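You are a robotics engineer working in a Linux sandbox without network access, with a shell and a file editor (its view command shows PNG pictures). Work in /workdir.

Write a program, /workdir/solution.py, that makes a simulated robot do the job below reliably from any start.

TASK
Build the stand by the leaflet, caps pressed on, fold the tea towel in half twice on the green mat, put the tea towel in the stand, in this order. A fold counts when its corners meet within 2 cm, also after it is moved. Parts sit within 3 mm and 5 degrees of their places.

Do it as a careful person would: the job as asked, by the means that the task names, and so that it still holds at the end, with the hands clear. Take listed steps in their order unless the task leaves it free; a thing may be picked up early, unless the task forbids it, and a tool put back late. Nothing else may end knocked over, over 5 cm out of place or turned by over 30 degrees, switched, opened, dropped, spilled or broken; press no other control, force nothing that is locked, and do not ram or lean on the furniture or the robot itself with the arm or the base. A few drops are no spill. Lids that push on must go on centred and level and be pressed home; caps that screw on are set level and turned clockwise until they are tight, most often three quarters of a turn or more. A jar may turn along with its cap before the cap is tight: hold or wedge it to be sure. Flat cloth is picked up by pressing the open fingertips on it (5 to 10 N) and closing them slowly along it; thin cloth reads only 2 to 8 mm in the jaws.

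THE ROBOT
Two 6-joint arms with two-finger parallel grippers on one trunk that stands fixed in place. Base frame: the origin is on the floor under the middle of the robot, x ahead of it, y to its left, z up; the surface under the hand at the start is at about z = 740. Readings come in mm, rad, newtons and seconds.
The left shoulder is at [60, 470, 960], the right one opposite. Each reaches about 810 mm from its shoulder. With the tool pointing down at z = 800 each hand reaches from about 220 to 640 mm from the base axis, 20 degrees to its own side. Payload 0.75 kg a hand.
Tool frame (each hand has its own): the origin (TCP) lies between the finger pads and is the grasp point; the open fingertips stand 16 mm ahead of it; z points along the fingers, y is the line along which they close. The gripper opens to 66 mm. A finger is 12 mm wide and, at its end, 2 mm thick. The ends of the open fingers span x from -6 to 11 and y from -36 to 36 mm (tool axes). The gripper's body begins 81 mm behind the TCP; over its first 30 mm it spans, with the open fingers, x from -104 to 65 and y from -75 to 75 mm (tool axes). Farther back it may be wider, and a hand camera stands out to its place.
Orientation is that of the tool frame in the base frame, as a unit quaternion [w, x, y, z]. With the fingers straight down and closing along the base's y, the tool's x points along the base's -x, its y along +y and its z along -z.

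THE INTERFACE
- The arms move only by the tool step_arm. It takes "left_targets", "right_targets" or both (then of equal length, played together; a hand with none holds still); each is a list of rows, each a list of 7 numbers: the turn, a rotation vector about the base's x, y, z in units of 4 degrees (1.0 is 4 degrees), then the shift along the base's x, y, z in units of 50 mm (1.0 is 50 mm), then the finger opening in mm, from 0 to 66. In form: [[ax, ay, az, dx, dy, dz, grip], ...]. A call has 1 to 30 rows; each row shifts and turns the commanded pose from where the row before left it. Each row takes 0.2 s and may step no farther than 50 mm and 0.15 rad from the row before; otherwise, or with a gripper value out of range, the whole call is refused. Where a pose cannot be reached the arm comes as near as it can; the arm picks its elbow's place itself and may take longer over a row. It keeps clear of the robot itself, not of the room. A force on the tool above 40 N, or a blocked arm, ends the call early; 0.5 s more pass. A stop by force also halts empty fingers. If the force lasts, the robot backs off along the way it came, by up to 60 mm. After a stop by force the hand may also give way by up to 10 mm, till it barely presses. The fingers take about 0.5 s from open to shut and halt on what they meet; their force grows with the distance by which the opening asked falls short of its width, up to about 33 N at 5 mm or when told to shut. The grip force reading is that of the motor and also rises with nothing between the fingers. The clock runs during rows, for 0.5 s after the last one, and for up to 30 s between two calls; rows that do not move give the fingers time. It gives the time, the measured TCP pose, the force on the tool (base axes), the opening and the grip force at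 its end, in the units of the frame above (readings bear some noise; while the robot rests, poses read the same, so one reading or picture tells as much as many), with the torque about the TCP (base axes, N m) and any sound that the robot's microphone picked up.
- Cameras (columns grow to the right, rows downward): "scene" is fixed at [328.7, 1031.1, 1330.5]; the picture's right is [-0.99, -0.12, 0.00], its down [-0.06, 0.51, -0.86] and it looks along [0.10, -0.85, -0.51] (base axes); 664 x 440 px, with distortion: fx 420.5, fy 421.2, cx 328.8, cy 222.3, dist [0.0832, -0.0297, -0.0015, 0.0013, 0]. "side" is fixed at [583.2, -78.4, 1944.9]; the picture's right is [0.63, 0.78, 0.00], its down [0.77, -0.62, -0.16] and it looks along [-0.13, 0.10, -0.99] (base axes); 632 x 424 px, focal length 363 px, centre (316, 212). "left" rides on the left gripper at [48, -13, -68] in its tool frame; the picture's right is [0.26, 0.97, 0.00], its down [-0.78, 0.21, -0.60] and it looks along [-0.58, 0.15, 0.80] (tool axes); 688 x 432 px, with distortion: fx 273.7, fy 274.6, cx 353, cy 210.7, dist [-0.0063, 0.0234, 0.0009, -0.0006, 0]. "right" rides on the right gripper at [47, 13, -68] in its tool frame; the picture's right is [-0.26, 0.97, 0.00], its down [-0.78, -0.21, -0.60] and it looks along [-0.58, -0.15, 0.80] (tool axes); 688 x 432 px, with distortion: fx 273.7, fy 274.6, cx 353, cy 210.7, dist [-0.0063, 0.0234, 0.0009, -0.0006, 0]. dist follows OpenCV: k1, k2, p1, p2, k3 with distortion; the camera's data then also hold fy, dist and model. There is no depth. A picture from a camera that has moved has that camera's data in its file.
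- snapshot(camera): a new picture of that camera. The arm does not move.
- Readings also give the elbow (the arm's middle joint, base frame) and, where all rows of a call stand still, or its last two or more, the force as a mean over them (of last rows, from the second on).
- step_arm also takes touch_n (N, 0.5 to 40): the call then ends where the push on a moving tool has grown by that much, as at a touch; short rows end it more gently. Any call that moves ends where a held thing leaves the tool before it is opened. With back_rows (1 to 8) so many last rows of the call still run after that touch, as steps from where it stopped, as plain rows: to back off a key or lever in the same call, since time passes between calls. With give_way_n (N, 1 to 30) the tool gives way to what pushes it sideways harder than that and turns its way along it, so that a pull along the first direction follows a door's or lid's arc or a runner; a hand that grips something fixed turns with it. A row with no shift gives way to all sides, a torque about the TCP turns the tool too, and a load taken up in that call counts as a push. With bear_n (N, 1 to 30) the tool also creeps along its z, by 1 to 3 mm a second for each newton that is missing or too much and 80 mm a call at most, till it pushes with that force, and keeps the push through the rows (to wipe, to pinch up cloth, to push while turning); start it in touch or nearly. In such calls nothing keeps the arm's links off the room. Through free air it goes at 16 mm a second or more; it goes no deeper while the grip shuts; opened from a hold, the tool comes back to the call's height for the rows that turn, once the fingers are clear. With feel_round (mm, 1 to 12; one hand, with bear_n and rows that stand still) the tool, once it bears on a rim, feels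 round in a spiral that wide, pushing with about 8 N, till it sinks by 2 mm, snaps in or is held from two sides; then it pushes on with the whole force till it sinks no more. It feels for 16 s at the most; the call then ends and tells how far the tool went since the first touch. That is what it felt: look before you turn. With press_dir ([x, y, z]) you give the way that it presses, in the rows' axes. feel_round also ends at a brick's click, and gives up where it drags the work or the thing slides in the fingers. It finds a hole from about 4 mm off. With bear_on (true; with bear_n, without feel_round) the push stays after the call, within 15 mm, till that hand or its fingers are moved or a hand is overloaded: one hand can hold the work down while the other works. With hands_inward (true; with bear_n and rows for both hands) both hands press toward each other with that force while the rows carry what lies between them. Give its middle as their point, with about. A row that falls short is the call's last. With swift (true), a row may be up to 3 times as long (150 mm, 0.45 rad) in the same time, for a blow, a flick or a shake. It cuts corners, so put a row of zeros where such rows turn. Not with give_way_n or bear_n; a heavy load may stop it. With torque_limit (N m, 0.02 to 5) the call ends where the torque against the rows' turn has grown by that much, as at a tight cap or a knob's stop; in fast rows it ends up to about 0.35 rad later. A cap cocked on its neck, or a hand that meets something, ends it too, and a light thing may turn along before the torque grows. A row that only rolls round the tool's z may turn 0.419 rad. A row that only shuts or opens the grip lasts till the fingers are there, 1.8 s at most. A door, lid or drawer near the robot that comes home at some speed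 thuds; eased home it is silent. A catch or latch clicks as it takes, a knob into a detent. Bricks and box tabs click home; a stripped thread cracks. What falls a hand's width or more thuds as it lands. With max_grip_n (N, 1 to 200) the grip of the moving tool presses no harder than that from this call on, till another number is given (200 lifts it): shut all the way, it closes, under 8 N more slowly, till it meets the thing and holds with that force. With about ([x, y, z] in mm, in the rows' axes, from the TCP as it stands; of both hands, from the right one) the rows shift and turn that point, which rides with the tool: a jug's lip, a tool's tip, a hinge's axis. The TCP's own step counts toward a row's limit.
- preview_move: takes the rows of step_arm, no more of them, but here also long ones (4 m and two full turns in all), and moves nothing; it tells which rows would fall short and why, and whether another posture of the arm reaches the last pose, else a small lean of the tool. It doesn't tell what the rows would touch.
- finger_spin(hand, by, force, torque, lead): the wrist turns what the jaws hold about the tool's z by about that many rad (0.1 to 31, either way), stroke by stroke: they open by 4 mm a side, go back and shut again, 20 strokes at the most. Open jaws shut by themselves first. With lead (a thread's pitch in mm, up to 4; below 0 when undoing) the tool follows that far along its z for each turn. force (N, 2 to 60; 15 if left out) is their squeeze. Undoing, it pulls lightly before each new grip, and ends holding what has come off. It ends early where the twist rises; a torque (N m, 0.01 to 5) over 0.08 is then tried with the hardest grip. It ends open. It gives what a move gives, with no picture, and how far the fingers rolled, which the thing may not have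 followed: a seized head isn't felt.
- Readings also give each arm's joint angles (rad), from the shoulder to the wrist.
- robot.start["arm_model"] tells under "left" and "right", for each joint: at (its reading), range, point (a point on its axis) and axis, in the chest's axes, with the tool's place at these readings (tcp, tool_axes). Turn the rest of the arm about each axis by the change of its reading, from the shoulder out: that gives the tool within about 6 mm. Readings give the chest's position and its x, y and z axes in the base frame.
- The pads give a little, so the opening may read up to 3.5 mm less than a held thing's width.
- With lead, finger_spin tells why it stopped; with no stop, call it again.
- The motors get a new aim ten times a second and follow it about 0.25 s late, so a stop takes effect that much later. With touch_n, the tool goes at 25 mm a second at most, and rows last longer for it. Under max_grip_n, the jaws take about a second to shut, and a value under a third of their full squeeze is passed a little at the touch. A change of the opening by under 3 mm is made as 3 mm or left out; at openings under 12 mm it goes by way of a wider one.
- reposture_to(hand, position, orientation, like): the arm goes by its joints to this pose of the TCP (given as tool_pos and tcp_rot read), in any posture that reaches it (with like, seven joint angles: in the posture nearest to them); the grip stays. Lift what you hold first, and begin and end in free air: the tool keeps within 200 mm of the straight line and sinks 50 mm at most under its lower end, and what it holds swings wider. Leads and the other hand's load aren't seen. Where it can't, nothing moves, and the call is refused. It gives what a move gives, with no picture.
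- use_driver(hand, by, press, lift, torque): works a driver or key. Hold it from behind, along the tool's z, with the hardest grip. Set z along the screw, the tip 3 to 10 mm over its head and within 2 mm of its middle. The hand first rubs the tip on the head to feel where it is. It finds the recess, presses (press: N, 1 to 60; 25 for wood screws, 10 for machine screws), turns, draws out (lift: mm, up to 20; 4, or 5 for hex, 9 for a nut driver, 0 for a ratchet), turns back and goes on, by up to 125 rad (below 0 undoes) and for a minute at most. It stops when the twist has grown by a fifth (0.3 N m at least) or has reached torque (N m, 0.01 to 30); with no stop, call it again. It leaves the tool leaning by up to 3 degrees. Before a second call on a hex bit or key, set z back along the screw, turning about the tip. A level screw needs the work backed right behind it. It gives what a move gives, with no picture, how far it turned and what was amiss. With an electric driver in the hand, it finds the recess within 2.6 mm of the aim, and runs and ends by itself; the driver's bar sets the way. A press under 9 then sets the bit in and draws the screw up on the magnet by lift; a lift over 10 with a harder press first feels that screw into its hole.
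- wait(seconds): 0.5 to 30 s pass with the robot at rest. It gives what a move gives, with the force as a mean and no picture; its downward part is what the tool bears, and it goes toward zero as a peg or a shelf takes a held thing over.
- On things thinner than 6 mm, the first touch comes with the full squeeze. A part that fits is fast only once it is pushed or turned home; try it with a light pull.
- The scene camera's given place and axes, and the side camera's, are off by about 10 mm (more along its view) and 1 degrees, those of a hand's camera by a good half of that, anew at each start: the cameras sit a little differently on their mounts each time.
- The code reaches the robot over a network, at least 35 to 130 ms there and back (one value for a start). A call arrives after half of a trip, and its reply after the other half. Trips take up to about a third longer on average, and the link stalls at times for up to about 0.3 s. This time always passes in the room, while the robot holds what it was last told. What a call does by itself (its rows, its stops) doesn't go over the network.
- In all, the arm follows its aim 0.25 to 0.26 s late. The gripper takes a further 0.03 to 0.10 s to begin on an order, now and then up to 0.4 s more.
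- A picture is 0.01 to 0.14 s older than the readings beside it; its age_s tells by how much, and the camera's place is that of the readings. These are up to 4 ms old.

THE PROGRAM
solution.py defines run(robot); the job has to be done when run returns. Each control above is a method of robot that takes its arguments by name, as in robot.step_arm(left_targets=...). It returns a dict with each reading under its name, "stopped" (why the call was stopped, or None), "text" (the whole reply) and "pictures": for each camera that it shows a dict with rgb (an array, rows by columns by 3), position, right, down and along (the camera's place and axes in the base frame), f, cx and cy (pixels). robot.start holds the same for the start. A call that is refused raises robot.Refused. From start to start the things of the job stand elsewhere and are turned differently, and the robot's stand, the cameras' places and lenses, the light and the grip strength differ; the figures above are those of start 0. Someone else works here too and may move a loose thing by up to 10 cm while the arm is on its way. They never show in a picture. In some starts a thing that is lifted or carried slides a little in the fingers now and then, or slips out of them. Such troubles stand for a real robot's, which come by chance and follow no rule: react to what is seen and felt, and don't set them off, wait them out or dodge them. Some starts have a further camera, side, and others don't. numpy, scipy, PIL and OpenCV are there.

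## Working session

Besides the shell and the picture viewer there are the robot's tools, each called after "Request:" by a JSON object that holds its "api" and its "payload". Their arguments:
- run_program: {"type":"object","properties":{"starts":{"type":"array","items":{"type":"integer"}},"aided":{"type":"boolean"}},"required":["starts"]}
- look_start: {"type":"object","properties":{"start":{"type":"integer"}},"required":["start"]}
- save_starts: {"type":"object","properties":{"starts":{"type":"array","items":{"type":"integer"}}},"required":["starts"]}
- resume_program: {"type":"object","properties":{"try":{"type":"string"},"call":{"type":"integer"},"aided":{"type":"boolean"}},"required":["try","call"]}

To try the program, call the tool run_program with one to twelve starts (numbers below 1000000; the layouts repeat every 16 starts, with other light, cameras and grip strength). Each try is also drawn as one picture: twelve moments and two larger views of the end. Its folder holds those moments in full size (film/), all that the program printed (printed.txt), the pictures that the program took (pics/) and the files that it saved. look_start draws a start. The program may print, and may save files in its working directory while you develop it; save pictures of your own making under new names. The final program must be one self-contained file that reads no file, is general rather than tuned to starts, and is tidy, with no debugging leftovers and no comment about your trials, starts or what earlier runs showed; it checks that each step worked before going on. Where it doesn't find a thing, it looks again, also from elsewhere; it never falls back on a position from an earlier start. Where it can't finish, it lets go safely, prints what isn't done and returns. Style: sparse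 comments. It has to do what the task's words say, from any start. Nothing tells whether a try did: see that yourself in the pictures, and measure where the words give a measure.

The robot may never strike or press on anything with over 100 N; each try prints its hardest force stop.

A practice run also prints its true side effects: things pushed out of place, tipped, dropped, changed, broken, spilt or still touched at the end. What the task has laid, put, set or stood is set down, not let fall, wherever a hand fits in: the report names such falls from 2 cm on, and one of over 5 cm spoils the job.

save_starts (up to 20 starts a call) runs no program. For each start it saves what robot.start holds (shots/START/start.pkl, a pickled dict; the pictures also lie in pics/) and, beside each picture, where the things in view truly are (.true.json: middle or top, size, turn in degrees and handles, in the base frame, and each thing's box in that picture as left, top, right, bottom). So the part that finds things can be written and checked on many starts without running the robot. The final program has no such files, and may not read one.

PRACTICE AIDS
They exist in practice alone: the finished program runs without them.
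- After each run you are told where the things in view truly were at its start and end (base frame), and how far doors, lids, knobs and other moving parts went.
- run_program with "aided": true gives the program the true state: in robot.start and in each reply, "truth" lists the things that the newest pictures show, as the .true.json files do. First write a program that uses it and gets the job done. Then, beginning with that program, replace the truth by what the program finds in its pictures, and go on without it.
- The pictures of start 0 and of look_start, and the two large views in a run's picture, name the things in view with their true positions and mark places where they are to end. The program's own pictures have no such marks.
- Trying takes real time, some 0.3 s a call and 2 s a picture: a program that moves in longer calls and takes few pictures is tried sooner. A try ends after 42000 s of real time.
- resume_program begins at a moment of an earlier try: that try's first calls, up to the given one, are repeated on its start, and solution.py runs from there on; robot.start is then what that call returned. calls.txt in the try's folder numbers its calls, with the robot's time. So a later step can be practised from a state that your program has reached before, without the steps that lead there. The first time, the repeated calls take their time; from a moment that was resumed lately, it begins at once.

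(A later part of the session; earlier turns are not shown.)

```bash
cd /workdir && sed -n 330,620p src/g_build.py
```

```text
            pose = self.measure(arm, bar, self.bring_near(arm, bar, pose))
        return self.hand_over(arm, bar, pose)

    def hand_over(self, arm, bar, pose):
        pose = self.lay_on_swap(arm, self.take(arm, bar, pose))
        self.rest(arm)
        return pose

    def take_to_mount(self, bar, guess):
        """The right hand takes a bar; returns its exact pose in the hand and a picture of it there."""
        arm = self.right
        pose = self.measure(arm, bar, guess)
        if pose[:3, 0] @ guess[:3, 0] < 0:
            pose = pose @ HALF_TURN
        held = self.take(arm, bar, pose)
        if bar is not BOARD and holds_on_edge(arm):
            return self.take_to_mount(bar, self.lay_on_swap(arm, held))
        shot = self.shoot(arm)
        pose, support = fit(bar.shape, shot.tool @ held, [shot], np.array([0.01, 1, 0.1, 0.1, 0.1, 0.5]))
        held = inverse(shot.tool) @ pose
        say('HELD', held[:3, 3], float(deg(wrap(bearing(held[:, 0]), np.pi))), deg(held[2, :2]), support)  #dev
        if support < 0.3 and bar is not BOARD:
            raise Trouble(f'a {bar.name} does not lie in the hand as it should')
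        return held, shot

    def lift_inward(self, arm):
        """Lifts a part away from the table's edge, so that it stays on the table if it falls."""
        self.move(arm, raised(arm.goal, 15), leaned(arm, shifted(arm.goal, [75, -50, 125]), margin=0.0))

    def wiggle(self, arm, held, depth, bias):
        """Sinks by depth while the ends of the held bar wander, so that each hole passes over its dowel."""
        start, rows = arm.goal, []
        for k in range(1, 41):
            wrist = frame(-HAND * UP, spin(held[:3, 1] * rad(0.65) * np.sin(np.pi * k / 10))) @ frame(HAND * UP)
            swing = held @ frame(axes=rz(rad(1.3) * np.sin(np.pi * k / 4))) @ inverse(held)
            rows.append(arm.reading_for(raised(start, -depth * k / 40) @ wrist @ swing) + bias)
        arm.goal = raised(start, -depth)
        return self.send({arm: rows})

    def mount(self, bar, spot, held, before):
        """Threads the held bar on its dowels, the taller one first, and lowers it; False if it is still in the hand."""
        arm, ends = self.right, bar.holes * [1, 1, 0]
        tool = self.stand @ spot @ inverse(held)
        if bar is not BOARD and tool[:3, 0] @ toward(handy(arm, tool[:3, 3], heading_of(tool))) > 0:
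            spot = spot @ HALF_TURN
        tops = np.where(apply(spot, ends)[:, 0] > 0, WOOD_TOP, RED_TOP)

        def pivot():
            rough, fine = pivot_in_hand(before, self.shoot(arm), bar, held)
            return rough - error if np.isnan(fine) else fine

        def heights(angle):
            return apply(inverse(self.stand) @ arm.pose @ pivoted(held, angle), ends)[:, 2]

        if bar is not BOARD:
            self.lift_inward(arm)
        self.check_stand(bar, held)
        place = self.stand @ shifted(spot, PECKS[self.misses % len(PECKS)])
        aim = raised(place, tops.max() - spot[2, 3]) @ inverse(held)
        self.travel(arm, raised(aim, 20), height=aim[2, 3] + 20)
        bias = self.home_in(arm, raised(aim, 6), within=0.55)
        rough, fine = pivot_in_hand(before, self.shoot(arm), bar, held)
        seat = raised(arm.goal, (place @ inverse(held) - arm.goal)[2, 3])
        at = (apply(inverse(self.stand) @ arm.pose @ held, ends) - apply(spot, ends))[:, :2].ravel()  #dev
        if abs(rough) > rad(1.8) if np.isnan(fine) else not -1.1 < deg(fine) < 0.6:
            say('SLID')  #dev
            self.move(arm, raised(aim, 30))
            return False
        error = np.nan_to_num(rough - fine)
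        angle = rough - error
        for top in np.unique(tops)[::-1]:
            stopped = self.wiggle(arm, held, heights(angle)[tops == top].max() - top + 6, bias)
            if not stopped and heights(angle).min() > top - 4.5 and bar is not LONG:
                self.press(arm, [6, 10], aim[2, 3] - 4)
            angle = pivot()
            say('PECK', bar.name, self.misses, heights(angle) - tops, float(deg(angle)), at, (apply(inverse(self.stand) @ arm.pose @ held, ends) - apply(spot, ends))[:, :2].ravel(), arm.force)  #dev
            if stopped or arm.force[2] > 12 or (heights(angle) - tops)[tops >= top].max() > -2:
                break
        else:
            self.sink(arm, [raised(seat, -2)], bias, 3.0)
            if heights(angle).mean() > spot[2, 3] + 2:
                self.press(arm, [6, 10], seat[2, 3] + 1)
            say('SEAT', heights(0) - spot[2, 3], arm.force, (inverse(self.stand @ spot) @ arm.pose @ held)[:3, 3])  #dev
            if heights(0).mean() < spot[2, 3] + 5.5:
                self.let_go(arm)
                return True
            angle = pivot()
        self.misses += 1
        level = raised(place, min(heights(angle).max(), tops.max()) - spot[2, 3]) @ inverse(pivoted(held, angle))
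        level = level if abs(angle) > rad(4) else arm.goal
        self.move(arm, level, raised(level, aim[2, 3] + 35 - level[2, 3]), speed=60)
        if arm.force[2] > -5.5 or abs(pivot() - angle) < rad(6):
            return False
        self.move(arm, level, speed=60)
        self.let_go(arm)
        raise Trouble(f'a {bar.name} sticks on its dowels')

    def fetch_and_mount(self, bar, spot):
        self.misses = 0
        if bar is BOARD and self.troubled:
            self.stand_board_up()
        guess = self.board if bar is BOARD else self.pass_slat(bar)
        for _ in range(10):
            held, before = self.take_to_mount(bar, guess)
            if self.mount(bar, spot, held, before):
                return
            if bar is BOARD:
                self.put(self.right, held, self.right.taken @ held, CARRY['right'])
            else:
                guess = self.lay_on_swap(self.right, held)
            self.measure_stand()
        raise Trouble(f'a {bar.name} does not go on its dowels')

    def sits(self, bar, spot, felt):
        """Whether the pictures show the bar at its spot; they have to show it more clearly if it was not felt to seat."""
        shots = self.measure_stand()
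        share = share_of(bar.colour, spine(bar, self.stand @ spot), shots)
        _, support = fit(bar.shape, self.stand @ spot, shots, np.array([1, 1, 1, 0.1, 0.1, 0.3]))
        say('BUILT', len(self.built), float(share), float(support), 'call', self.calls, felt)  #dev
        return support + 0.3 * share > (0.5 if bar is BOARD else 0.58 if felt else 0.89) and (felt or share > 0.5)

    def add(self, count):
        """Puts on the part that the leaflet has after so many others."""
        bar, spot = LEAFLET[count]
        if len(self.built) == count:
            if not (self.troubled and self.sits(bar, spot, felt=False)):
                self.fetch_and_mount(bar, spot)
            self.built.append((bar, spot))
        if not self.sits(bar, spot, felt=True):
            self.built.pop()
            raise Trouble(f'a {bar.name} is not in its place')

    def measure_cap(self, arm, spot, least=0.8):
        """The pose of the cap near spot, and how well it fits."""
        for _ in range(3):
            heading = arm.natural_heading(spot)
            shots = [self.look(arm, spot, heading, 160, 14, 12)]
            found = find_caps(shots, spot[:2] - 130, spot[:2] + 130, spot[2])
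            if not found:
                break
            aimed, spot = spot, min(found, key=lambda cap: norm(cap - spot))
            if norm(aimed - spot) < 25:
                shots.append(self.look(arm, spot, heading - arm.side * 0.5, 190, 14, 38))
                pose, overlap = cap_pose(shots, spot)
                say('CAP', pose[:3, 3], pose[:3, 2], overlap)  #dev
                if overlap > least:
                    return pose, overlap
        raise Trouble('a cap is not where it was')

    def take_cap(self, arm, pose, grip):
        width = self.grasp(arm, grip, 38)
        say('TAKE cap', width, (inverse(arm.pose) @ pose)[:3, 3], deg(np.arcsin(grip[2, :2])))  #dev
        if not 19 < width < 25:
            self.let_go(arm)
            raise Trouble(f'the {arm.name} hand missed a cap')
        held = inverse(arm.pose) @ pose
        held[1, 3] = 0
        return held

    def take_upright_cap(self, arm, pose):
        tips = pose[:3, 3] - 2 * UP
        grip = leaned(arm, tool_pose(tips + TIP * UP, arm.natural_heading(tips)), pose[:3, 3] + 3 * UP, margin=0.01)
        return self.take_cap(arm, frame(pose[:3, 3], rz(heading_of(grip))), grip)

    def put_cap(self, arm, held, tool):
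        """Sets the held cap down at the place of tool, with the hand turned that way; it rights itself from a small tilt."""
        axes, heading = (tool @ held)[:3, :3], arm.natural_heading(arm.goal[:3, 3])
        place = frame(tool[:3, 3] - (np.concatenate(CAP) @ axes[2]).min() * UP, axes)
        nearer = arm.shoulder + min(norm((arm.goal[:3, 3] - arm.shoulder)[:2]), 500) * toward(heading)
        self.put(arm, held, place, CARRY[arm.name] + 5, tool_pose(at_height(nearer, CARRY[arm.name] + 20), heading), wider=24)
        return place[:3, 3]

    def turn_cap(self, arm, pose):
        """Takes a cap that is not upright with the hand leaning one way and sets it down leaning the other."""
        centre, head = pose[:3, 3], pose[:3, 2]
        heading = bearing(head) if head[2] > -0.9 else arm.natural_heading(centre)
        way = np.sign(toward(heading) @ toward(handy(arm, centre, heading)))
        roomy = centre[0] + 140 * np.cos(heading) > 240
        grip = tool_pose(centre, handy(arm, centre, heading), -way * rad(33) * roomy)
        held = self.take_cap(arm, pose, leaned(arm, shifted(grip, -9 * grip[:3, 2]), centre, margin=0.03))
        spot = self.swap + [0, arm.side * 100 * (way < 0), 0]
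        return self.put_cap(arm, held, tool_pose(spot, -arm.side * np.pi / 2, way * rad(35)))

    def upright_cap(self, arm, spot):
        for _ in range(7):
            pose, _ = self.measure_cap(arm, spot)
            if pose[2, 2] > 0.9:
                return pose
            spot = self.turn_cap(arm, pose)
        raise Trouble('a cap does not stand upright')

    def pass_cap(self):
        """Stands a cap where the right hand takes it."""
        if not self.caps:
            self.survey_parts()
        if not self.caps:
            raise Trouble('no cap was found')
        self.caps.sort(key=lambda spot: norm(spot - self.swap))
        spot = self.caps.pop(0)
        arm = self.nearer_arm(spot)
        pose = self.upright_cap(arm, spot)
        spot = pose[:3, 3]
        if norm((spot - self.swap)[:2]) > 35:
            held = self.take_upright_cap(arm, pose)
            pitch = min(np.arccos(np.clip(-held[2, 2], -1, 1)), rad(22))
            spot = self.put_cap(arm, held, tool_pose(self.swap, arm.natural_heading(self.swap), pitch))
        self.rest(arm)
        return spot

    def over_dowel(self, seat, held):
        """The tool's pose in which the held cap stands on top of that seat's dowel."""
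        arm = self.right
        for again in (False, True):
            if again:
                self.measure_stand()
            top = apply(self.stand, at_height(seat, RED_TOP))
            heading = arm.natural_heading(top)
            shot = self.look(arm, top, heading, 125, 14, 10)
            stub, overlap = match(STUB, frame(top), [shot], [red_near(shot, top - 5 * UP, 12)], [2, 2, 0, 0])
            if overlap > 0.7:
                break
        cap = shot.tool @ held
        seen, covers = match(CAP, cap, [shot], [red_near(shot, cap[:3, 3], 15)], [1, 1, 0, 0])
        say('STUB', stub[:3, 3] - top, overlap, 'in hand', (inverse(cap) @ seen)[:3, 3], covers)  #dev
        if overlap < 0.7 or covers < 0.75 or norm((seen - cap)[:3, 3]) > 4:
            raise Trouble('a cap or its dowel is not where it was')
        return frame(stub[:3, 3] + CAP_HEIGHT / 2 * UP, rz(heading - arm.side * CAMERA_TURN)) @ inverse(seen) @ shot.tool

    def set_cap(self, seat):
        """Fetches a cap and feels it onto its dowel. It is only let go once it has sunk."""
        arm = self.right
        held = self.take_upright_cap(arm, self.upright_cap(arm, self.pass_cap()))
        self.lift_inward(arm)
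        for _ in range(3):
            aim = self.over_dowel(seat, held)
            self.move(arm, raised(aim, 22))
            bias = self.home_in(arm, raised(aim, 5), within=0.5)
            self.sink(arm, [raised(arm.goal, -4)], bias, 1.0)
            say('   touch', (arm.pose - aim)[:3, 3], arm.force); t = self.clock  #dev
            self.send({arm: [arm.aim] * 3}, bear_n=8, feel_round=4, press_dir=[0, 0, -1])
            say('CAPSUNK', self.clock - t, (arm.pose - aim)[:3, 3], arm.opening)  #dev
            went = (arm.pose - aim)[:3, 3]
            if went[2] < -5 and norm(went[:2]) < 7 or self.snaps > len(self.capped):
                self.let_go(arm, 24)
                self.measure_stand()
                return
            self.move(arm, raised(arm.goal, 40), speed=60)
            self.resync(arm, arm.goal)
        raise Trouble('a cap does not go on its dowel')

    def cap_sits(self, seat):
        """Whether there is a cap on that seat's dowel. A cocked one is squeezed upright, across the way that it was held."""
        arm, place = self.right, apply(self.stand, seat)
        try:
            pose, overlap = self.measure_cap(arm, place, 0.6)
        except Trouble:
            return False
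        say('CAPPED', pose[:3, 3] - place, overlap)  #dev
        if norm(pose[:3, 3] - place) > 18:
            return False
        if overlap < 0.86 and self.snaps == len(self.capped):
            self.grasp(arm, tool_pose(place + TIP * UP, arm.natural_heading(place) + np.pi / 2), 50)
            self.let_go(arm)
        return True

    def press_cap(self, seat):
        arm, head = self.right, apply(self.stand, seat + CAP_HEIGHT / 2 * UP)
        above = tool_pose(head + (TIP + 3) * UP, arm.natural_heading(head))
        self.travel(arm, raised(above, 40), raised(above, 14), opening=0)
        self.settle(arm, within=1.5, tries=3)
        self.follow({arm: [above]}, speed=30)
        self.press(arm, [5, 8, 12, 16, 20, 25, 30] if self.snaps == len(self.capped) else [], 0)
        say('PROUD', apply(inverse(self.stand) @ arm.pose, TIP * UP)[2] - SLATS_TOP - CAP_HEIGHT)  #dev
        self.move(arm, raised(arm.pose, 40), speed=60)
        self.jaws(arm, OPEN)

    def add_cap(self, count):
        """Puts on the cap that comes after so many others. Each snaps once as it goes home."""
        seat = CAP_SEATS[count]
        if len(self.capped) == count:
            if not (self.troubled and self.cap_sits(seat)):
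                self.set_cap(seat)
                if not self.cap_sits(seat):
                    raise Trouble('a cap did not stay on its dowel')
            if self.snaps == count:
                self.press_cap(seat)
            if self.snaps == count:
                raise Trouble('a cap is not home')
            self.capped.append(seat)
        self.measure_stand()
```

```bash
cd /workdir && diff src/h_towel.py dev/src_160/h_towel.py; diff src/a_geom.py dev/src_160/a_geom.py; cat src/i_run.py; cat dev/build.py; cat dev/e69.py
```

```text
78,81c78
<         if self.board is not None:
<             self.rest(self.left)
<             self.stand_board_up()
<         elif clings:
---
>         if clings:
106,110d105
< def axes_along(way):
<     """Axes with x along way and y level."""
<     return rz(bearing(way)) @ ry(-np.arcsin(unit(way)[2]))
< 
< 


# ---------------------------------------------------------------- the whole job

class Job(Folder):
    def steps(self):
        steps = [('calibrating the hands', self.prepare), ('clearing the base', self.clear_base), ('making room', self.make_room)]
        steps += [(f'part {count + 1} of the stand', functools.partial(self.add, count)) for count in range(len(LEAFLET))]
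        steps += [(f'cap {count + 1}', functools.partial(self.add_cap, count)) for count in range(len(CAP_SEATS))]
        return steps + [('the first fold', self.fold_lengthwise), ('the second fold', self.fold_across),
                        ('smoothing the hem', self.smooth), ('matching the corners', self.match_corners),
                        ('putting the towel in the stand', self.stow), ('tidying it there', self.match_again)]

    def make_room(self):
        self.square_towel(22)
        self.free_hands()

    def attempt(self, step):
        """Runs a step; returns what went wrong, if anything did. A picture with nothing to fit gives a numerical error."""
        try:
            step()
        except (Trouble, self.robot.Refused, ValueError, cv2.error) as trouble:
            say('TROUBLE', self.calls, trouble, '|', *[f.name for f in traceback.extract_tb(trouble.__traceback__)[1:]]); peek(self, 'trouble')  #dev
            return trouble
        return None

    def work(self, steps):
        for done, (name, step) in enumerate(steps):
            for self.troubled in [False] + 7 * [True]:
                trouble = self.attempt(step)
                if trouble is None:
                    break
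                self.slats, self.caps = [], []
                self.attempt(self.free_hands)
            else:
                print(f'Stopped at {name}: {trouble}. Not done: {", ".join(name for name, _ in steps[done:])}.')
                return
            checkpoint(self, name)  #dev


def run(robot):
    job = Job(robot)
    job.work(job.steps())
import sys,glob,re
# usage: build.py [final] [extra files...]
args=sys.argv[1:]; final='final' in args; extra=[a for a in args if a!='final']
src=''.join(open(f).read() for f in sorted(glob.glob('/workdir/src/*.py')))
for f in extra: src+='\n\n'+open(f).read()
if final:
    src='\n'.join(l for l in src.split('\n') if not l.rstrip().endswith('#dev'))
    src=re.sub(r'\n{4,}','\n\n\n',src); src=src.replace('Rotation\n\n\nTABLE','Rotation\n\nTABLE')
compile(src,'s','exec')
open('/workdir/solution.py','w').write(src)
class Dropper(Job):
    plan = {}
    def let_slip(self, pose):
        arm = self.right
        self.travel(arm, pose, height=pose[2, 3])
        self.jaws(arm, 45, 3); self.jaws(arm, 0)
        self.move(arm, leaned(arm, raised(arm.goal, 60)))
        peek(self, 'dropped')
        say('DROPPED', len(self.built), apply(inverse(self.stand), pose[:3, 3]), [(t['name'][:5], apply(inverse(self.stand), t['centre']).round(), round(t['yaw'] - deg(bearing(self.stand[:, 0]))), t.get('tilt')) for t in self.truth or [] if ('t slat' in t['name'] or 'g slat' in t['name'] or 'price' in t['name']) and t['centre'][1] < 130 and (t.get('tilt') or 'price' in t['name'] or not self.walled([t['centre']]))])
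        raise Trouble('dropped for a test')
    def mount(self, bar, spot, held, before):
        share = self.plan.pop(len(self.built), None)
        if share is not None:
            arm = self.right
            tool = self.stand @ spot @ inverse(held)
            if tool[:3, 0] @ toward(handy(arm, tool[:3, 3], heading_of(tool))) > 0: spot = spot @ HALF_TURN
            a = raised(self.stand @ spot, WOOD_TOP + 30 - spot[2, 3]) @ inverse(held)
            b = frame(at_height(arm.goal[:3, 3], a[2, 3] - 8), arm.goal[:3, :3])
            self.let_slip(blend(a, b, share))
        return super().mount(bar, spot, held, before)
    def drop_board(self, park, rng):
        arm = self.right
        pose = self.measure(arm, BOARD, self.board)
        held = self.take(arm, BOARD, pose)
        a = tool_pose(at_height(park[:3, 3], CLEAR), handy(arm, park[:3, 3], bearing(park[:, 0])))
        b = view_pose(arm, apply(self.stand, [-100, 60, 0]), bearing(self.stand[:, 0]) - 0.2, 230, 12, 16)
        p = apply(self.stand, [DOWEL_X, 0, 135]); c = tool_pose(p, handy(arm, p, bearing(self.stand[:, 1])))
        u = rng.uniform(0.1, 1.8)
        self.let_slip(blend(a, b, u) if u < 1 else blend(b, c, u - 1))
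def run(robot):
    try:
        job = Dropper(robot)
        rng = np.random.default_rng(start_number())
        job.plan = {int(k): rng.uniform(0.05, 0.65) for k in (rng.integers(1, 5), rng.integers(5, 8))}
        job.work(job.steps()[:11])
        park = job.board
        for k in range(3):
            job.attempt(lambda: job.drop_board(park, rng)); job.free_hands()
            for _ in range(3):
                job.attempt(job.measure_stand)
                t = job.attempt(job.stand_board_up) or job.attempt(lambda: job.measure(job.right, BOARD, job.board))
                job.free_hands()
                if t is None: break
            say('RECOVERED' if t is None else 'LOST', k)
            if t: break
            checkpoint(job, 'board')
        say('END', job.calls, job.clock)
    except Exception:
        say(traceback.format_exc())
```

```bash
cd /workdir && cat dev/t156.py; cat dev/t154.py; cat src/c_shot.py | sed -n 1,140p; ls -la /tmp/b161.pkl /tmp/s161.pkl
```

```text
from lib import *
import pickle,time,sys
from multiprocessing import Pool
cv2.setNumThreads(1)
B=pickle.load(open(f'/tmp/b{sys.argv[2] if len(sys.argv)>2 else 161}.pkl','rb'))
kind=sys.argv[1]
jobs=[];seen=set()
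for b in B:
    T=[t for e in b[2] for t in e[8] or [] if 'price' in t['name']]
    if b[1]!=kind or not T: continue
    t=T[0]; key=(b[0],tuple(np.round(np.array(t['centre'])/6)))
    if kind=='round':
        s=shot_of(b[2][1]); u=s.project(np.array(t['centre']))
        if abs(u[0]-350)>90 or not 30<u[1]<150 or abs(wrap(heading_of(s.tool)-rad(t['yaw'])+np.pi/2-0.25,np.pi))>0.5: continue
    if key in seen: continue
    seen.add(key); jobs.append((b,t))
def one(j):
    b,t=j; S=[shot_of(e) for e in b[2]]; c=np.array(t['centre']); t0=time.time()
    sol.say=lambda *a: None
    if kind=='survey': p,m=raised(black_strip(S,b[3]),-26.5),0
    else: p,m=board_pose(S,b[3],frame(at_height(c+[12,-12,0],BASE+25),rz(rad(t['yaw']+8))))
    e=apply(p,26.5*UP)-c
    return '%s %4d tilt %3d/%3d dyaw %4.0f err %s merit %.2f %.0fs'%(b[0],b[2][0][1],t['tilt'],deg(np.arccos(p[2,2])),deg(wrap(bearing(p[:,0])-rad(t['yaw']),np.pi)),e.round(),m,time.time()-t0)
with Pool(2) as P: print('\n'.join(P.map(one,jobs)))
from lib import *
import pickle,glob,sys
# collects the groups of pictures taken after each drop
B=[];SL=[]
for d in sorted(glob.glob(f'/workdir/runs/{sys.argv[1]}_start*')):
    stand=None; nb=0; group=[]; 
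    def flush():
        global group
        if group:
            tag=group[0][2]
            if tag=='survey' and len(group)>=13: SL.append((d[-3:],'survey',group[-13:],stand,nb))
            elif tag=='survey' and len(group)==4: B.append((d[-3:],'survey',group,stand,nb))
            elif tag=='locate_board':
                for k in range(0,len(group),3): B.append((d[-3:],'round',group[k:k+3],stand,nb))
            elif tag=='bar' and group[0][3]=='right' and (len(group)>1 or group[0][4]['position'][1]<-150): SL.append((d[-3:],'bar',group,stand,nb))
        group=[]
    for e in raw_records(d):
        if e[0]=='stand': flush(); stand,nb=e[2],e[3]
        if e[0]=='shot':
            if group and (e[2]!=group[0][2] or e[1]-group[-1][1]>6): flush()
            group.append(e)
    flush()
pickle.dump(B,open(f'/tmp/b{sys.argv[1]}.pkl','wb')); pickle.dump(SL,open(f'/tmp/s{sys.argv[1]}.pkl','wb')); print(len(B),len(SL))


# ---------------------------------------------------------------- pictures

UNSEEN, DARK, RED, TEAL, GREEN, WOOD, PALE = range(7)
CREAM = np.array([1.04, 1.0, 0.89])
FINGER = (np.array([[8.5, 0, 16.5], [8.5, 2.5, 16.5], [-6.5, 0, 16], [-34, 8, -46], [-30, 10, -80],
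                    [20, 24, -36], [16, 11, -21], [10, 60, -70]]),
          np.array([[17, 18, -29], [17, 45, -33], [14, 75, -44], [20, 10, -62], [10, 60, -70]]))


class Shot:
    """A picture of a hand camera, with the camera's calibrated pose."""

    def __init__(self, picture, arm):
        self.arm, self.opening = arm, arm.opening
        self.rgb = np.ascontiguousarray(picture['rgb'])
        self.lens = np.array([[picture['f'], 0, picture['cx']], [0, picture.get('fy', picture['f']), picture['cy']], [0, 0, 1]])
        self.dist = np.array(picture.get('dist', np.zeros(5)), float)
        self.read = arm.ik(camera_pose(picture) @ inverse(arm.mount))
        self.locate()
        self.smooth = cv2.GaussianBlur(self.rgb.astype(np.float32), (0, 0), 0.6)
        self.clear = self.beside_fingers()

    def locate(self):
        self.camera = self.arm.true_camera(self.read)
        self.tool = self.arm.fk(self.read + self.arm.offsets(self.read))

    def beside_fingers(self):
        mask = np.ones(self.rgb.shape[:2], np.uint8)
        for hull, side in itertools.product(FINGER, (-1, 1)):
            local = apply(inverse(self.camera) @ self.tool, (hull + [0, self.opening / 2, 0]) * [1, side, 1])
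            pixels = local[:, :2] / np.maximum(local[:, 2:], 2) * np.diag(self.lens)[:2] + self.lens[:2, 2]
            cv2.fillConvexPoly(mask, cv2.convexHull(pixels.round().astype(np.int32)), 0)
        return cv2.erode(mask, np.ones((5, 5)), borderValue=0)

    def cover(self, solids, pose):
        """The pixels that convex solids, each given by points on it, cover at pose."""
        mask = np.zeros_like(self.clear)
        for points in solids:
            points = apply(pose, points)
            ahead = points[(points - self.camera[:3, 3]) @ self.camera[:3, 2] > 10]
            if len(ahead):
                cv2.fillConvexPoly(mask, cv2.convexHull((8 * self.project(ahead)).round().astype(np.int32)), 1, shift=3)
        return mask

    def without(self, solids, pose):
        """The same picture with the pixels of those solids left out."""
        other = copy.copy(self)
        other.clear = self.clear & (1 - cv2.dilate(self.cover(solids, pose), np.ones((15, 15))))
        other.__dict__.pop('colours', None)
        return other

    def tinted(self):
        """Red, green and blue without the colour cast; red that is burnt out is guessed from the other two."""
        red, green, blue = np.moveaxis(self.smooth * self.arm.tint + 1, -1, 0)
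        return np.where(self.smooth[..., 0] > 243, np.maximum(red, green * np.sqrt(green / blue)), red), green, blue

    def colours(self):
        """The colour class of each pixel."""
        red, green, blue = self.tinted()
        bright = green > 0.5 * np.percentile(green[self.clear > 0], 95)
        warm, glare = np.log(red / blue), self.smooth[..., :2].min(2) > 235
        tests = {RED: (red > 1.7 * green) & (red > 45),
                 TEAL: (red < 0.68 * green) & (blue > 0.87 * green) & (green > 30),
                 GREEN: (red < 0.72 * green) & (green > 30),
                 WOOD: (warm > 0.24) & (red > green) & (red > 60),
                 PALE: bright & (red > 0.92 * green) | glare}
        return np.select(list(tests.values()), list(tests), DARK).astype(np.uint8) * self.clear

    def colour_at(self, points):
        return lookup(self.colours, self.project(points), cv2.INTER_NEAREST)

    def project(self, points):
        """Pixels of points in the base frame; far outside the picture for points beside or behind it."""
        local = (np.asarray(points, float) - self.camera[:3, 3]) @ self.camera[:3, :3]
        depth = np.maximum(local[..., 2], 1e-3)
        x, y = np.clip(local[..., 0] / depth, -3, 3), np.clip(local[..., 1] / depth, -3, 3)
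        k1, k2, p1, p2, k3 = self.dist
        r2 = np.minimum(x * x + y * y, 3.0)
        radial = 1 + r2 * (k1 + r2 * (k2 + r2 * k3))
        u = x * radial + 2 * p1 * x * y + p2 * (r2 + 2 * x * x)
        v = y * radial + p1 * (r2 + 2 * y * y) + 2 * p2 * x * y
        pixels = np.stack([u * self.lens[0, 0] + self.lens[0, 2], v * self.lens[1, 1] + self.lens[1, 2]], -1)
        return np.where(local[..., 2:] > 1, pixels, -1e4)

    def rays(self, pixels):
        flat = cv2.undistortPoints(np.asarray(pixels, float).reshape(-1, 1, 2), self.lens, self.dist)[:, 0]
        return np.c_[flat, np.ones(len(flat))] @ self.camera[:3, :3].T

    def on_plane(self, pixels, z):
        rays = self.rays(pixels)
        return self.camera[:3, 3] + rays * ((z - self.camera[2, 3]) / np.minimum(rays[:, 2:], -1e-3))


def lookup(image, pixels, smooth=cv2.INTER_LINEAR):
    """Values of an image at pixels of any shape; zero outside it."""
    grid = np.asarray(pixels, np.float32)
    flat = grid if grid.ndim == 3 else grid.reshape(-1, 1, 2)
    return cv2.remap(image, flat, None, smooth).reshape(grid.shape[:-1] + image.shape[2:])


class Chart:
    """A level grid of points, for seeing pictures as from straight above."""

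    def __init__(self, low, high, cell):
        self.low, self.cell = np.array(low[:2], float), cell
        self.x, self.y = np.meshgrid(np.arange(low[0], high[0], cell), np.arange(low[1], high[1], cell))

    def pixels(self, shot, z):
        return shot.project(np.stack([self.x, self.y, np.full_like(self.x, z)], -1))

    def colours(self, shots, z):
        """Colour classes at height z, each from the picture that sees the spot best."""
        classes, best = np.zeros(self.x.shape, np.uint8), np.full(self.x.shape, np.inf)
        for shot in shots:
            x, y, height = shot.camera[:3, 3] - z * UP
            seen = lookup(shot.colours, self.pixels(shot, z), cv2.INTER_NEAREST)
            cost = np.where(seen > 0, ((self.x - x) ** 2 + (self.y - y) ** 2 + height ** 2) / height, np.inf)
            classes, best = np.where(cost < best, seen, classes), np.minimum(cost, best)
        return classes

    def place(self, cells):
        return self.low + self.cell * np.asarray(cells, float)

    def cells(self, points):
        return (np.asarray(points, float)[..., :2] - self.low) / self.cell


# ---------------------------------------------------------------- self-calibration

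CLOTH = TABLE + 1.0
ERROR_SPREAD = np.array([2, 1, 1, 4, 3, 3, 5, 5, 5, 0.5, 0.5, 0.5, 0.03, 0.05, 0.3, 0.3])


def calibration_poses(arm, centre):
    """Views of centre that differ in every joint."""
    poses = []
    for heading, pitch, roll, distance, slant in (
-rw-r--r-- 1 agent agent  46928223 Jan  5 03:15 /tmp/b161.pkl
-rw-r--r-- 1 agent agent 106212431 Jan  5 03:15 /tmp/s161.pkl
```

```bash
cd /workdir && cat src/d_fit.py; cat src/f_hand.py; sed -n 55,100p src/h_towel.py
```

```text
# ---------------------------------------------------------------- fitting shapes to edges

class Shape:
    """Blocks (low, high), upright rods (x, y, foot, top, radius) and level rings (x, y, z, radius).

    Screens are blocks that only hide.
    """

    def __init__(self, blocks=(), rods=(), rings=(), screens=()):
        self.blocks, self.screens = np.reshape(blocks, (-1, 2, 3)), np.reshape(screens, (-1, 2, 3))
        self.rods, self.rings = rods, rings
        self.corners = [list(itertools.product(np.linspace(low[0], high[0], 15), *zip(low[1:], high[1:])))
                        for low, high in self.blocks]

    def edges(self, eye):
        """Points on the edges that eye sees, with their directions and the points of close parallel edges."""
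        found = []

        def add(points, ways, owner=None, beside=None):
            others = [block for k, block in enumerate(self.blocks) if k != owner] + list(self.screens)
            free = ~hidden(points, eye, others)
            beside = points + 1e3 if beside is None else beside
            found.append(np.stack(np.broadcast_arrays(points, ways, beside), 1)[free])

        for k, (low, high) in enumerate(self.blocks):
            for along, side in itertools.product((0, 1), (0, 1)):
                across, steps = 1 - along, np.arange(low[along] + 2.5, high[along] - 2, 4.0)
                top = np.tile([low, high][side], (len(steps), 1)).astype(float)
                top[:, along], top[:, 2] = steps, high[2]
                faces = (eye[across] - top[0, across]) * (2 * side - 1) > 0
                add(top, np.eye(3)[along], k, top - (high - low) * UP if faces else None)
        for x, y, foot, top, radius in self.rods:
            away = bearing(np.array([x, y]) - eye[:2])
            spread = np.arccos(min(radius / max(norm(eye[:2] - [x, y]), 1e-6), 1))
            if spread > 1:
                for side in (-1, 1):
                    heights = np.arange(foot + 3, top - 1, 2.5)[:, None]
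                    add([x, y, 0] + radius * toward(away + side * (np.pi - spread)) + heights * UP, UP)
            turns = away + (np.pi - spread) * np.linspace(-1, 1, 12)
            add(*ring(x, y, top - 1, radius, turns))
        for x, y, z, radius in self.rings:
            add(*ring(x, y, z, radius, np.linspace(0, 2 * np.pi, int(4 * radius), endpoint=False)), 0)
        return np.concatenate(found).transpose(1, 0, 2)


def ring(x, y, z, radius, turns):
    out = np.array([toward(turn) for turn in turns])
    return [x, y, z] + radius * out, np.cross(UP, out)


def hidden(points, eye, blocks, margin=0.8):
    out = np.zeros(len(points), bool)
    way = np.where(np.abs(eye - points) < 1e-6, 1e-6, eye - points)
    for low, high in blocks:
        first, second = (low - margin - points) / way, (high + margin - points) / way
        enters, leaves = np.minimum(first, second).max(1), np.maximum(first, second).min(1)
        out |= (enters < leaves) & (leaves > 0)
    return out


def nudge(pose, change):
    """The pose shifted (mm) and turned (degrees) about its own axes."""
    return pose @ frame(change[:3], spin(rad(change[3:])))


def edge_profiles(shape, pose, shot, reach):
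    """Contrast across each edge point in view, and how a change of the pose moves the point across."""
    points, ways, beside = shape.edges(apply(inverse(pose), shot.camera[:3, 3]))
    pixels = shot.project(apply(pose, points))
    ways = shot.project(apply(pose, points + 0.1 * ways)) - pixels
    ways /= np.maximum(norm(ways, axis=1, keepdims=True), 1e-9)
    across = ways[:, ::-1] * [-1, 1]
    gap = np.abs(((shot.project(apply(pose, beside)) - pixels) * across).sum(1))
    seen = (lookup(shot.clear, pixels, cv2.INTER_NEAREST) > 0) & ((gap > 2.5) | (gap < 0.4))
    if not seen.any():
        return np.zeros((0, 4 * reach + 1)), np.zeros((0, 6)), points[seen]
    points, pixels, ways, across = points[seen], pixels[seen], ways[seen], across[seen]
    steps = np.arange(-2 * reach - 1, 2 * reach + 2) / 2
    line = pixels[:, None] + steps[:, None] * across[:, None]
    colours = sum(lookup(shot.smooth, line + along * ways[:, None]) for along in (-0.8, 0.8)) / 2
    contrast = norm(colours[:, 2:] - colours[:, :-2], axis=2) / (colours.mean((1, 2))[:, None] + 40)
    contrast *= lookup(shot.clear, line[:, 1:-1], cv2.INTER_NEAREST)
    moves = [((shot.project(apply(nudge(pose, 0.01 * axis), points)) - pixels) * across).sum(1) / 0.01 for axis in np.eye(6)]
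    return contrast, np.transpose(moves), points


def edge_offsets(contrast, width):
    """Pixels to the best edge near each profile's middle, and its weight."""
    steps = (np.arange(contrast.shape[1]) - contrast.shape[1] // 2) / 2
    peak = np.pad((contrast[:, 1:-1] >= contrast[:, :-2]) & (contrast[:, 1:-1] > contrast[:, 2:]), ((0, 0), (1, 1)))
    merit = peak * np.sqrt(contrast) * np.exp(-0.5 * (steps / width) ** 2)
    rows, best = np.arange(len(contrast)), np.clip(merit.argmax(1), 1, len(steps) - 2)
    before, at, after = (contrast[rows, best + k] for k in (-1, 0, 1))
    offsets = steps[best] + 0.25 * (after - before) / np.maximum(2 * at - before - after, 1e-6) * peak[rows, best]
    return offsets, peak[rows, best] * at ** 2 / (at ** 2 + 0.06 ** 2)


def search(shape, pose, shots, spread, count=6000):
    """The pose within spread (mm and degrees, own axes) whose edges lie best on those of the pictures."""
    trials = np.random.default_rng(0).uniform(-1, 1, (count, 6)) * spread
    contrast, moves, _ = (np.concatenate(part) for part in zip(*(edge_profiles(shape, pose, shot, 24) for shot in shots)))
    if len(contrast) < 10:
        return pose
    merit = np.pad(cv2.GaussianBlur(contrast ** 2 / (contrast ** 2 + 0.08 ** 2), (9, 1), 0), ((0, 0), (1, 1)))
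    rows, best = np.arange(0, len(merit), len(merit) // 300 + 1), np.zeros(6)
    for share in (1.0, 0.3):
        changes = best + share * trials
        columns = np.clip((2 * changes @ moves[rows].T).round().astype(int) + merit.shape[1] // 2, 0, merit.shape[1] - 1)
        best = changes[merit[rows, columns].sum(1).argmax()]
    return nudge(pose, best)


def fit(shape, pose, shots, spread):
    """Refines a pose that is right to some pixels; returns it and the share of its edges that the pictures bear out."""
    total, support = np.zeros(6), 0.0
    for width in (2.0, 1.5, 1.0, 0.8):
        contrast, moves, _ = (np.concatenate(part) for part in zip(*(edge_profiles(shape, pose, shot, 4) for shot in shots)))
        if len(contrast) < 10:
            return pose, 0.0
        offsets, weights = edge_offsets(contrast, width)
        moves, change = moves * spread, np.zeros(6)
        for _ in range(4):
            trust = weights / (1 + (2 * (offsets - moves @ change) / width) ** 2)
            change = np.linalg.solve((moves.T * trust) @ moves + np.eye(6), (moves.T * trust) @ offsets - total)
        pose, total = nudge(pose, change * spread), total + change
        support = np.mean(weights * (np.abs(offsets - moves @ change) < 1))
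    return pose, support


# ---------------------------------------------------------------- looking, taking and setting down

CAMERA_TURN = rad(14.5)
CLEAR = TABLE + 145


def leaned(arm, pose, pivot=None, margin=0.1):
    """The pose, leaned away from the shoulder about pivot just enough to be in reach."""
    pivot = pose[:3, 3] if pivot is None else pivot
    axis = toward(arm.natural_heading(pivot) - np.pi / 2)
    for angle in rad(np.arange(0, 60, 2.0)):
        option = frame(pivot, spin(axis * angle)) @ shifted(pose, -pivot)
        if arm.margin(option) > margin or arm.ik(option)[4] < JOINT_LOW[4] + margin:
            return option
    return pose


def view_pose(arm, target, heading, distance, slant=9.0, tilt=0.0):
    """The camera faces heading and sees target slant degrees below its picture's top, tilt degrees off the vertical."""
    pose = tool_pose(target, heading - arm.side * CAMERA_TURN)
    sight = rz(heading) @ ry(np.pi - rad(slant)) @ UP
    pose = shifted(pose, -distance * sight - pose[:3, :3] @ arm.mount[:3, 3])
    pose = frame(target, spin(toward(heading - np.pi / 2) * rad(tilt - slant))) @ shifted(pose, -target)
    return leaned(arm, pose, target, 0.15)


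def tip_pose(point, heading, pitch=0.0):
    """The tool with the lowest corner of its fingertips at point."""
    pose = tool_pose(point, heading, pitch)
    return shifted(pose, -pose[:3, :3] @ [8 * np.tanh(pitch * 8), 0, TIP])


def least_pitch(arm, point, heading, margin=0.12, most=40):
    for pitch in rad(np.arange(0, most + 1, 2.5)):
        if arm.margin(tip_pose(point, heading, pitch)) > margin:
            break
    return pitch


def handy(arm, point, heading):
    """heading or its opposite, whichever suits the wrist; it is biased toward the middle of the table."""
    best = arm.natural_heading(point) - 0.25 * arm.side
    return best + wrap(heading - best, np.pi)


class Hands(Rig):
    """Moves that serve every kind of part."""

    def travel(self, arm, *poses, height=CLEAR, opening=None):
        """Goes to the first pose over the given height, and on through the others."""
        start, end = arm.goal, poses[0]
        over = [leaned(arm, raised(pose, height - pose[2, 3]), margin=0.0) for pose in (start, end) if pose[2, 3] < height - 1]
        if opening is not None and start[2, 3] < height - 1:
            self.move(arm, over.pop(0))
        arm.grip = arm.grip if opening is None else opening
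        self.move(arm, *over, *poses)

    def rest(self, arm):
        self.travel(arm, tool_pose(arm.shoulder + [280, 0, 20], 0))

    def look(self, arm, target, heading, distance, slant=9.0, tilt=9.0):
        self.travel(arm, view_pose(arm, target, heading, distance, slant, tilt), opening=OPEN if arm.grip else None)
        return self.shoot(arm)

    def grasp(self, arm, pose, opening):
        """Comes down along the fingers and shuts them; returns the width held."""
        back = -pose[:3, 2]
        self.travel(arm, shifted(pose, 45 * back), shifted(pose, 22 * back), opening=opening)
        self.settle(arm, within=2.5, tries=2)
        self.lower(arm, pose)
        arm.taken = pose
        return self.jaws(arm, 0)

    def lower(self, arm, pose):
        """Comes down to pose, the last of the way by the readings."""
        self.move(arm, raised(pose, 5), speed=50)
        for _ in range(2):
            left = arm.pose[2, 3] - pose[2, 3]
            if left > 1.2:
                self.sink(arm, [raised(arm.goal, -min(left - 0.3, 7))], arm.aim - arm.reading_for(arm.goal), 4.0)

    def let_go(self, arm, by=14.0):
        width = min(arm.opening + by, OPEN)
        if self.jaws(arm, width) < width - 4:
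            self.jaws(arm, width, 3)
        arm.taken = None
        self.move(arm, leaned(arm, shifted(arm.goal, -30 * arm.goal[:3, 2]), margin=0.0), speed=100)

    def shove(self, arm, point, by):
        """Presses the open fingertips on a flat thing and slides it."""
        pose = leaned(arm, tip_pose(point, handy(arm, point, bearing(by))), point)
        self.travel(arm, raised(pose, 60), raised(pose, 20), opening=OPEN)
        self.move(arm, pose, speed=30)
        self.move_together({arm: [pose] * 3}, speed=0, push={arm: -6 * UP})
        self.move_together({arm: [shifted(pose, by)]}, speed=40, push={arm: -6 * UP})
        self.move(arm, raised(arm.pose, 60), speed=80)

    def free_hands(self):
        """Puts back what the hands hold and takes them out of the way."""
        for arm in sorted(self.arms, key=lambda arm: arm.taken is not None):
            if arm.taken is not None and self.jaws(arm, 0) > 4:
                self.travel(arm, raised(arm.taken, 20))
                self.lower(arm, arm.taken)
            elif arm.grip < 1 < arm.opening:
                self.lay_down(arm)
            if arm.grip < 1:
                self.let_go(arm)
            self.rest(arm)

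    def lay_down(self, arm):
        """Lowers held cloth until the fingertips are at the table or touch something, and opens wide."""
        with contextlib.suppress(Trouble):
            self.follow({arm: [leaned(arm, raised(arm.goal, TABLE + TIP + 10 - arm.goal[2, 3]))]}, 40, touch_n=12)
        self.let_go(arm, OPEN)

    def sink(self, arm, poses, bias, step):
        """Goes through poses in short rows, with the offset of the aim that home_in has found."""
        rows = []
        for a, b in zip([arm.goal] + poses, poses):
            count = int(norm((b - a)[:3, 3]) / step) + 1
            rows += [arm.reading_for(blend(a, b, (k + 1) / count)) + bias for k in range(count)]
        arm.goal = poses[-1]
        return self.send({arm: rows + rows[-1:]})

    def press(self, arm, forces, floor):
        """Pushes straight down with each force in turn, until the tool is down to floor or something snaps in."""
        bias, snaps = arm.aim - arm.reading_for(arm.goal), self.snaps
        for force in forces:
            arm.goal = frame(at_height(arm.goal[:3, 3], arm.pose[2, 3]), arm.goal[:3, :3])
            if arm.goal[2, 3] < floor or self.snaps > snaps:
                break
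            q = arm.reading_for(arm.goal)
            aim = q + bias + GIVE * arm.torques(q, -force * UP)
            stopped = self.send({arm: [(arm.aim + aim) / 2, aim, aim]})
            say('   press', force, (arm.pose - arm.goal)[:3, 3], deg(turn_of(arm.pose @ inverse(arm.goal))), arm.force)  #dev
            if stopped:
                break
        for attempt in range(3):
            towel, share = self.look_over_mat().whole(TOWEL)
            home = frame([self.mat[0, 3] + ahead, self.lane(), CLOTH])
            say('TOWEL', towel[:3, 3], float(deg(bearing(towel[:, 0]))), float(share), 'home', home[:3, 3]); peek(self, 'towel')  #dev
            if share < 0.4:
                raise Trouble('the towel does not lie open')
            spots = {arm: np.array([np.clip((home - towel)[0, 3], -60, 45), arm.side * 145, 0]) for arm in self.arms}
            if attempt == 2 or max(norm(apply(home, spot) - apply(towel, spot)) for spot in spots.values()) < 16:
                return towel
            self.slide([towel, shifted(towel, max(22 - self.gap_to_base(towel), 0) * self.stand[:3, 1]), home], spots)

    def gap_to_base(self, towel):
        return apply(inverse(self.stand) @ towel, [[x, -TOWEL[1], 0] for x in (-TOWEL[0], TOWEL[0])])[:, 1].min() - 113

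    def hold_down(self, arm, pose):
        self.travel(arm, raised(pose, 70), raised(pose, 21), height=CLOTH + 80, opening=8)
        self.move(arm, pose, speed=30)
        self.move_together({arm: [pose] * 3}, speed=0, push={arm: -8 * UP})

    def clear_base(self):
        """Parks the price board. A towel that reaches onto the base may cling to it, and is held down meanwhile."""
        self.survey_stand()
        clings = (np.abs(apply(inverse(self.free_towel()) @ self.stand, [0, 113, 0])[:2]) < TOWEL + 3).all()
        if self.board is not None:
            self.rest(self.left)
            self.stand_board_up()
        elif clings:
            spot = at_height(apply(self.stand, [0, 225, 0]), CLOTH)
            heading = self.left.natural_heading(spot)
            spot -= max(norm((spot - self.left.shoulder)[:2]) - 680, 0) * toward(heading)
            self.hold_down(self.left, over(self.left, spot, heading, rad(10)))
        self.park_board(24 if clings else 2)
        peek(self, 'parked')  #dev
        self.move(self.left, raised(self.left.pose, 15), speed=60)
        self.free_hands()

    def free_towel(self):
        """Frees the far corners; returns the towel's pose."""
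        for _ in range(3):
            view = self.look_over_mat()
            towel, _ = view.whole(TOWEL)
            peek(self, 'towel')  #dev
            if not any(self.free_corner(arm, view, towel) for arm in self.arms):
                return towel
        raise Trouble('a corner of the towel is caught')
```

```bash
cd /workdir && cat > /tmp/e.py <<'EOF'
exec(open('dev/ed.py').read())
between('src/e_find.py','def board_pose(','def squared(','''def board_pose(shots, stand, strip):
    """The pose near strip in which the price board, however it lies, covers the most black, and how much of it is black."""
    rng, merits, options = np.random.default_rng(0), [blackness(shot, stand) for shot in shots], []
    points = np.concatenate(Shape(BOARD.shape.blocks + [[1], [-1]]).corners)[::3] - SIGN_TOP / 2 * UP
    eyes = apply(inverse(strip), [shot.camera[:3, 3] for shot in shots])
    for roll in (0, 95, -95):
        best = np.tile([0, 0, 0, roll, 0, 0], (60, 1))
        for scale in np.geomspace(10, 0.3, 20):
            trials = np.r_[best, np.tile(best, (25, 1)) + rng.normal(0, scale, (1500, 6)) * [2, 1, 1, 1, 0.7, 0.7]]
            axes, rays = Rotation.from_euler('xyz', trials[:, 3:], degrees=True).as_matrix(), eyes - trials[:, None, :3]
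            places = apply(strip, trials[:, None, :3] + points @ axes.transpose(0, 2, 1))
            shares = np.transpose([lookup(cv2.GaussianBlur(merit, (0, 0), 1 + 0.3 * scale), shot.project(places)).mean(1)
                                   for shot, merit in zip(shots, merits)])
            sizes = np.abs(rays @ axes) @ [0, 2.3, 1] / norm(rays, axis=2) ** 3
            scores = (shares * sizes).sum(1) - np.maximum(TABLE - 3 - places[..., 2].min(1), 0) * 1e-5
            best = trials[np.argsort(-scores)[:60]]
        pose = strip @ frame(best[0, :3], axes[scores.argmax()]) @ frame(-SIGN_TOP / 2 * UP)
        covered = sum((merit * shot.cover(BOARD.shape.corners, pose)).sum() for shot, merit in zip(shots, merits))
        options.append((covered, pose, shares[scores.argmax()].mean()))
    say('   board', np.array([option[0] for option in options]), np.array([option[2] for option in options]))  #dev
    return max(options, key=lambda option: option[0])[1:]


''')
EOF
python3 /tmp/e.py; grep -n "def squared" -B3 -A2 src/e_find.py | head -12; python3 dev/build.py dev/devtools.py dev/e64.py; cd dev; time OMP_NUM_THREADS=1 python3 t156.py round
```

```text
242-    return max(options, key=lambda option: option[0])[1:]
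243-
244-
245:def squared(held):
246-    """The pose in the hand that the pads give a bar: midway between them and parallel to them."""
247-    along, across = unit(held[:3, 0] * [1, 0, 1]), np.sign(held[1, 1]) * np.array([0, 1, 0])
400  843 tilt  17/ 16 dyaw   -1 err [-13.  -1.   2.] merit 0.74 1s
401  988 tilt  12/ 11 dyaw   -0 err [-6. -3. -4.] merit 0.86 1s
401 1082 tilt  11/ 11 dyaw    0 err [-5. -4. -3.] merit 0.85 1s
402  911 tilt  15/ 15 dyaw   -1 err [-5. -2.  1.] merit 0.76 1s
402  965 tilt  12/ 11 dyaw   -0 err [-4. -3. -1.] merit 0.85 1s
402 1020 tilt   0/  1 dyaw   -1 err [-19.  -2.   5.] merit 0.79 1s
405  750 tilt  12/ 11 dyaw    1 err [-0.  5. -0.] merit 0.84 1s
405  804 tilt 101/ 96 dyaw    0 err [-0.  6. -2.] merit 0.77 1s
405  963 tilt  19/ 14 dyaw    1 err [-13.   4.   3.] merit 0.72 1s
407  844 tilt  19/ 19 dyaw    0 err [-30. -11.   9.] merit 0.51 1s
408  781 tilt   0/  0 dyaw   -1 err [ 7. -5. -3.] merit 0.86 1s
408  864 tilt  18/ 18 dyaw   -1 err [ 8. -4. -2.] merit 0.78 1s
409  739 tilt  12/ 10 dyaw   -0 err [-10.  -6.   1.] merit 0.86 1s
409  800 tilt  96/ 98 dyaw   -1 err [-12.  -5.   1.] merit 0.82 1s
409  874 tilt   0/  8 dyaw   -1 err [-7. -2.  8.] merit 0.85 1s
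412  956 tilt  97/110 dyaw   -1 err [-21. -10.   2.] merit 0.84 1s
412 1027 tilt 102/100 dyaw   -1 err [-10.  -6.  -5.] merit 0.83 1s
412 1094 tilt  92/ 86 dyaw   -1 err [-9. -8. -3.] merit 0.85 1s
412 1115 tilt  93/ 73 dyaw    0 err [-7. -9. -6.] merit 0.81 1s
412 1136 tilt  93/ 69 dyaw   -1 err [-10. -21.   2.] merit 0.80 1s
414 1020 tilt   9/  9 dyaw    1 err [ 0.  2. -3.] merit 0.74 1s
real	0m11.787s
user	0m19.580s
sys	0m0.292s
```

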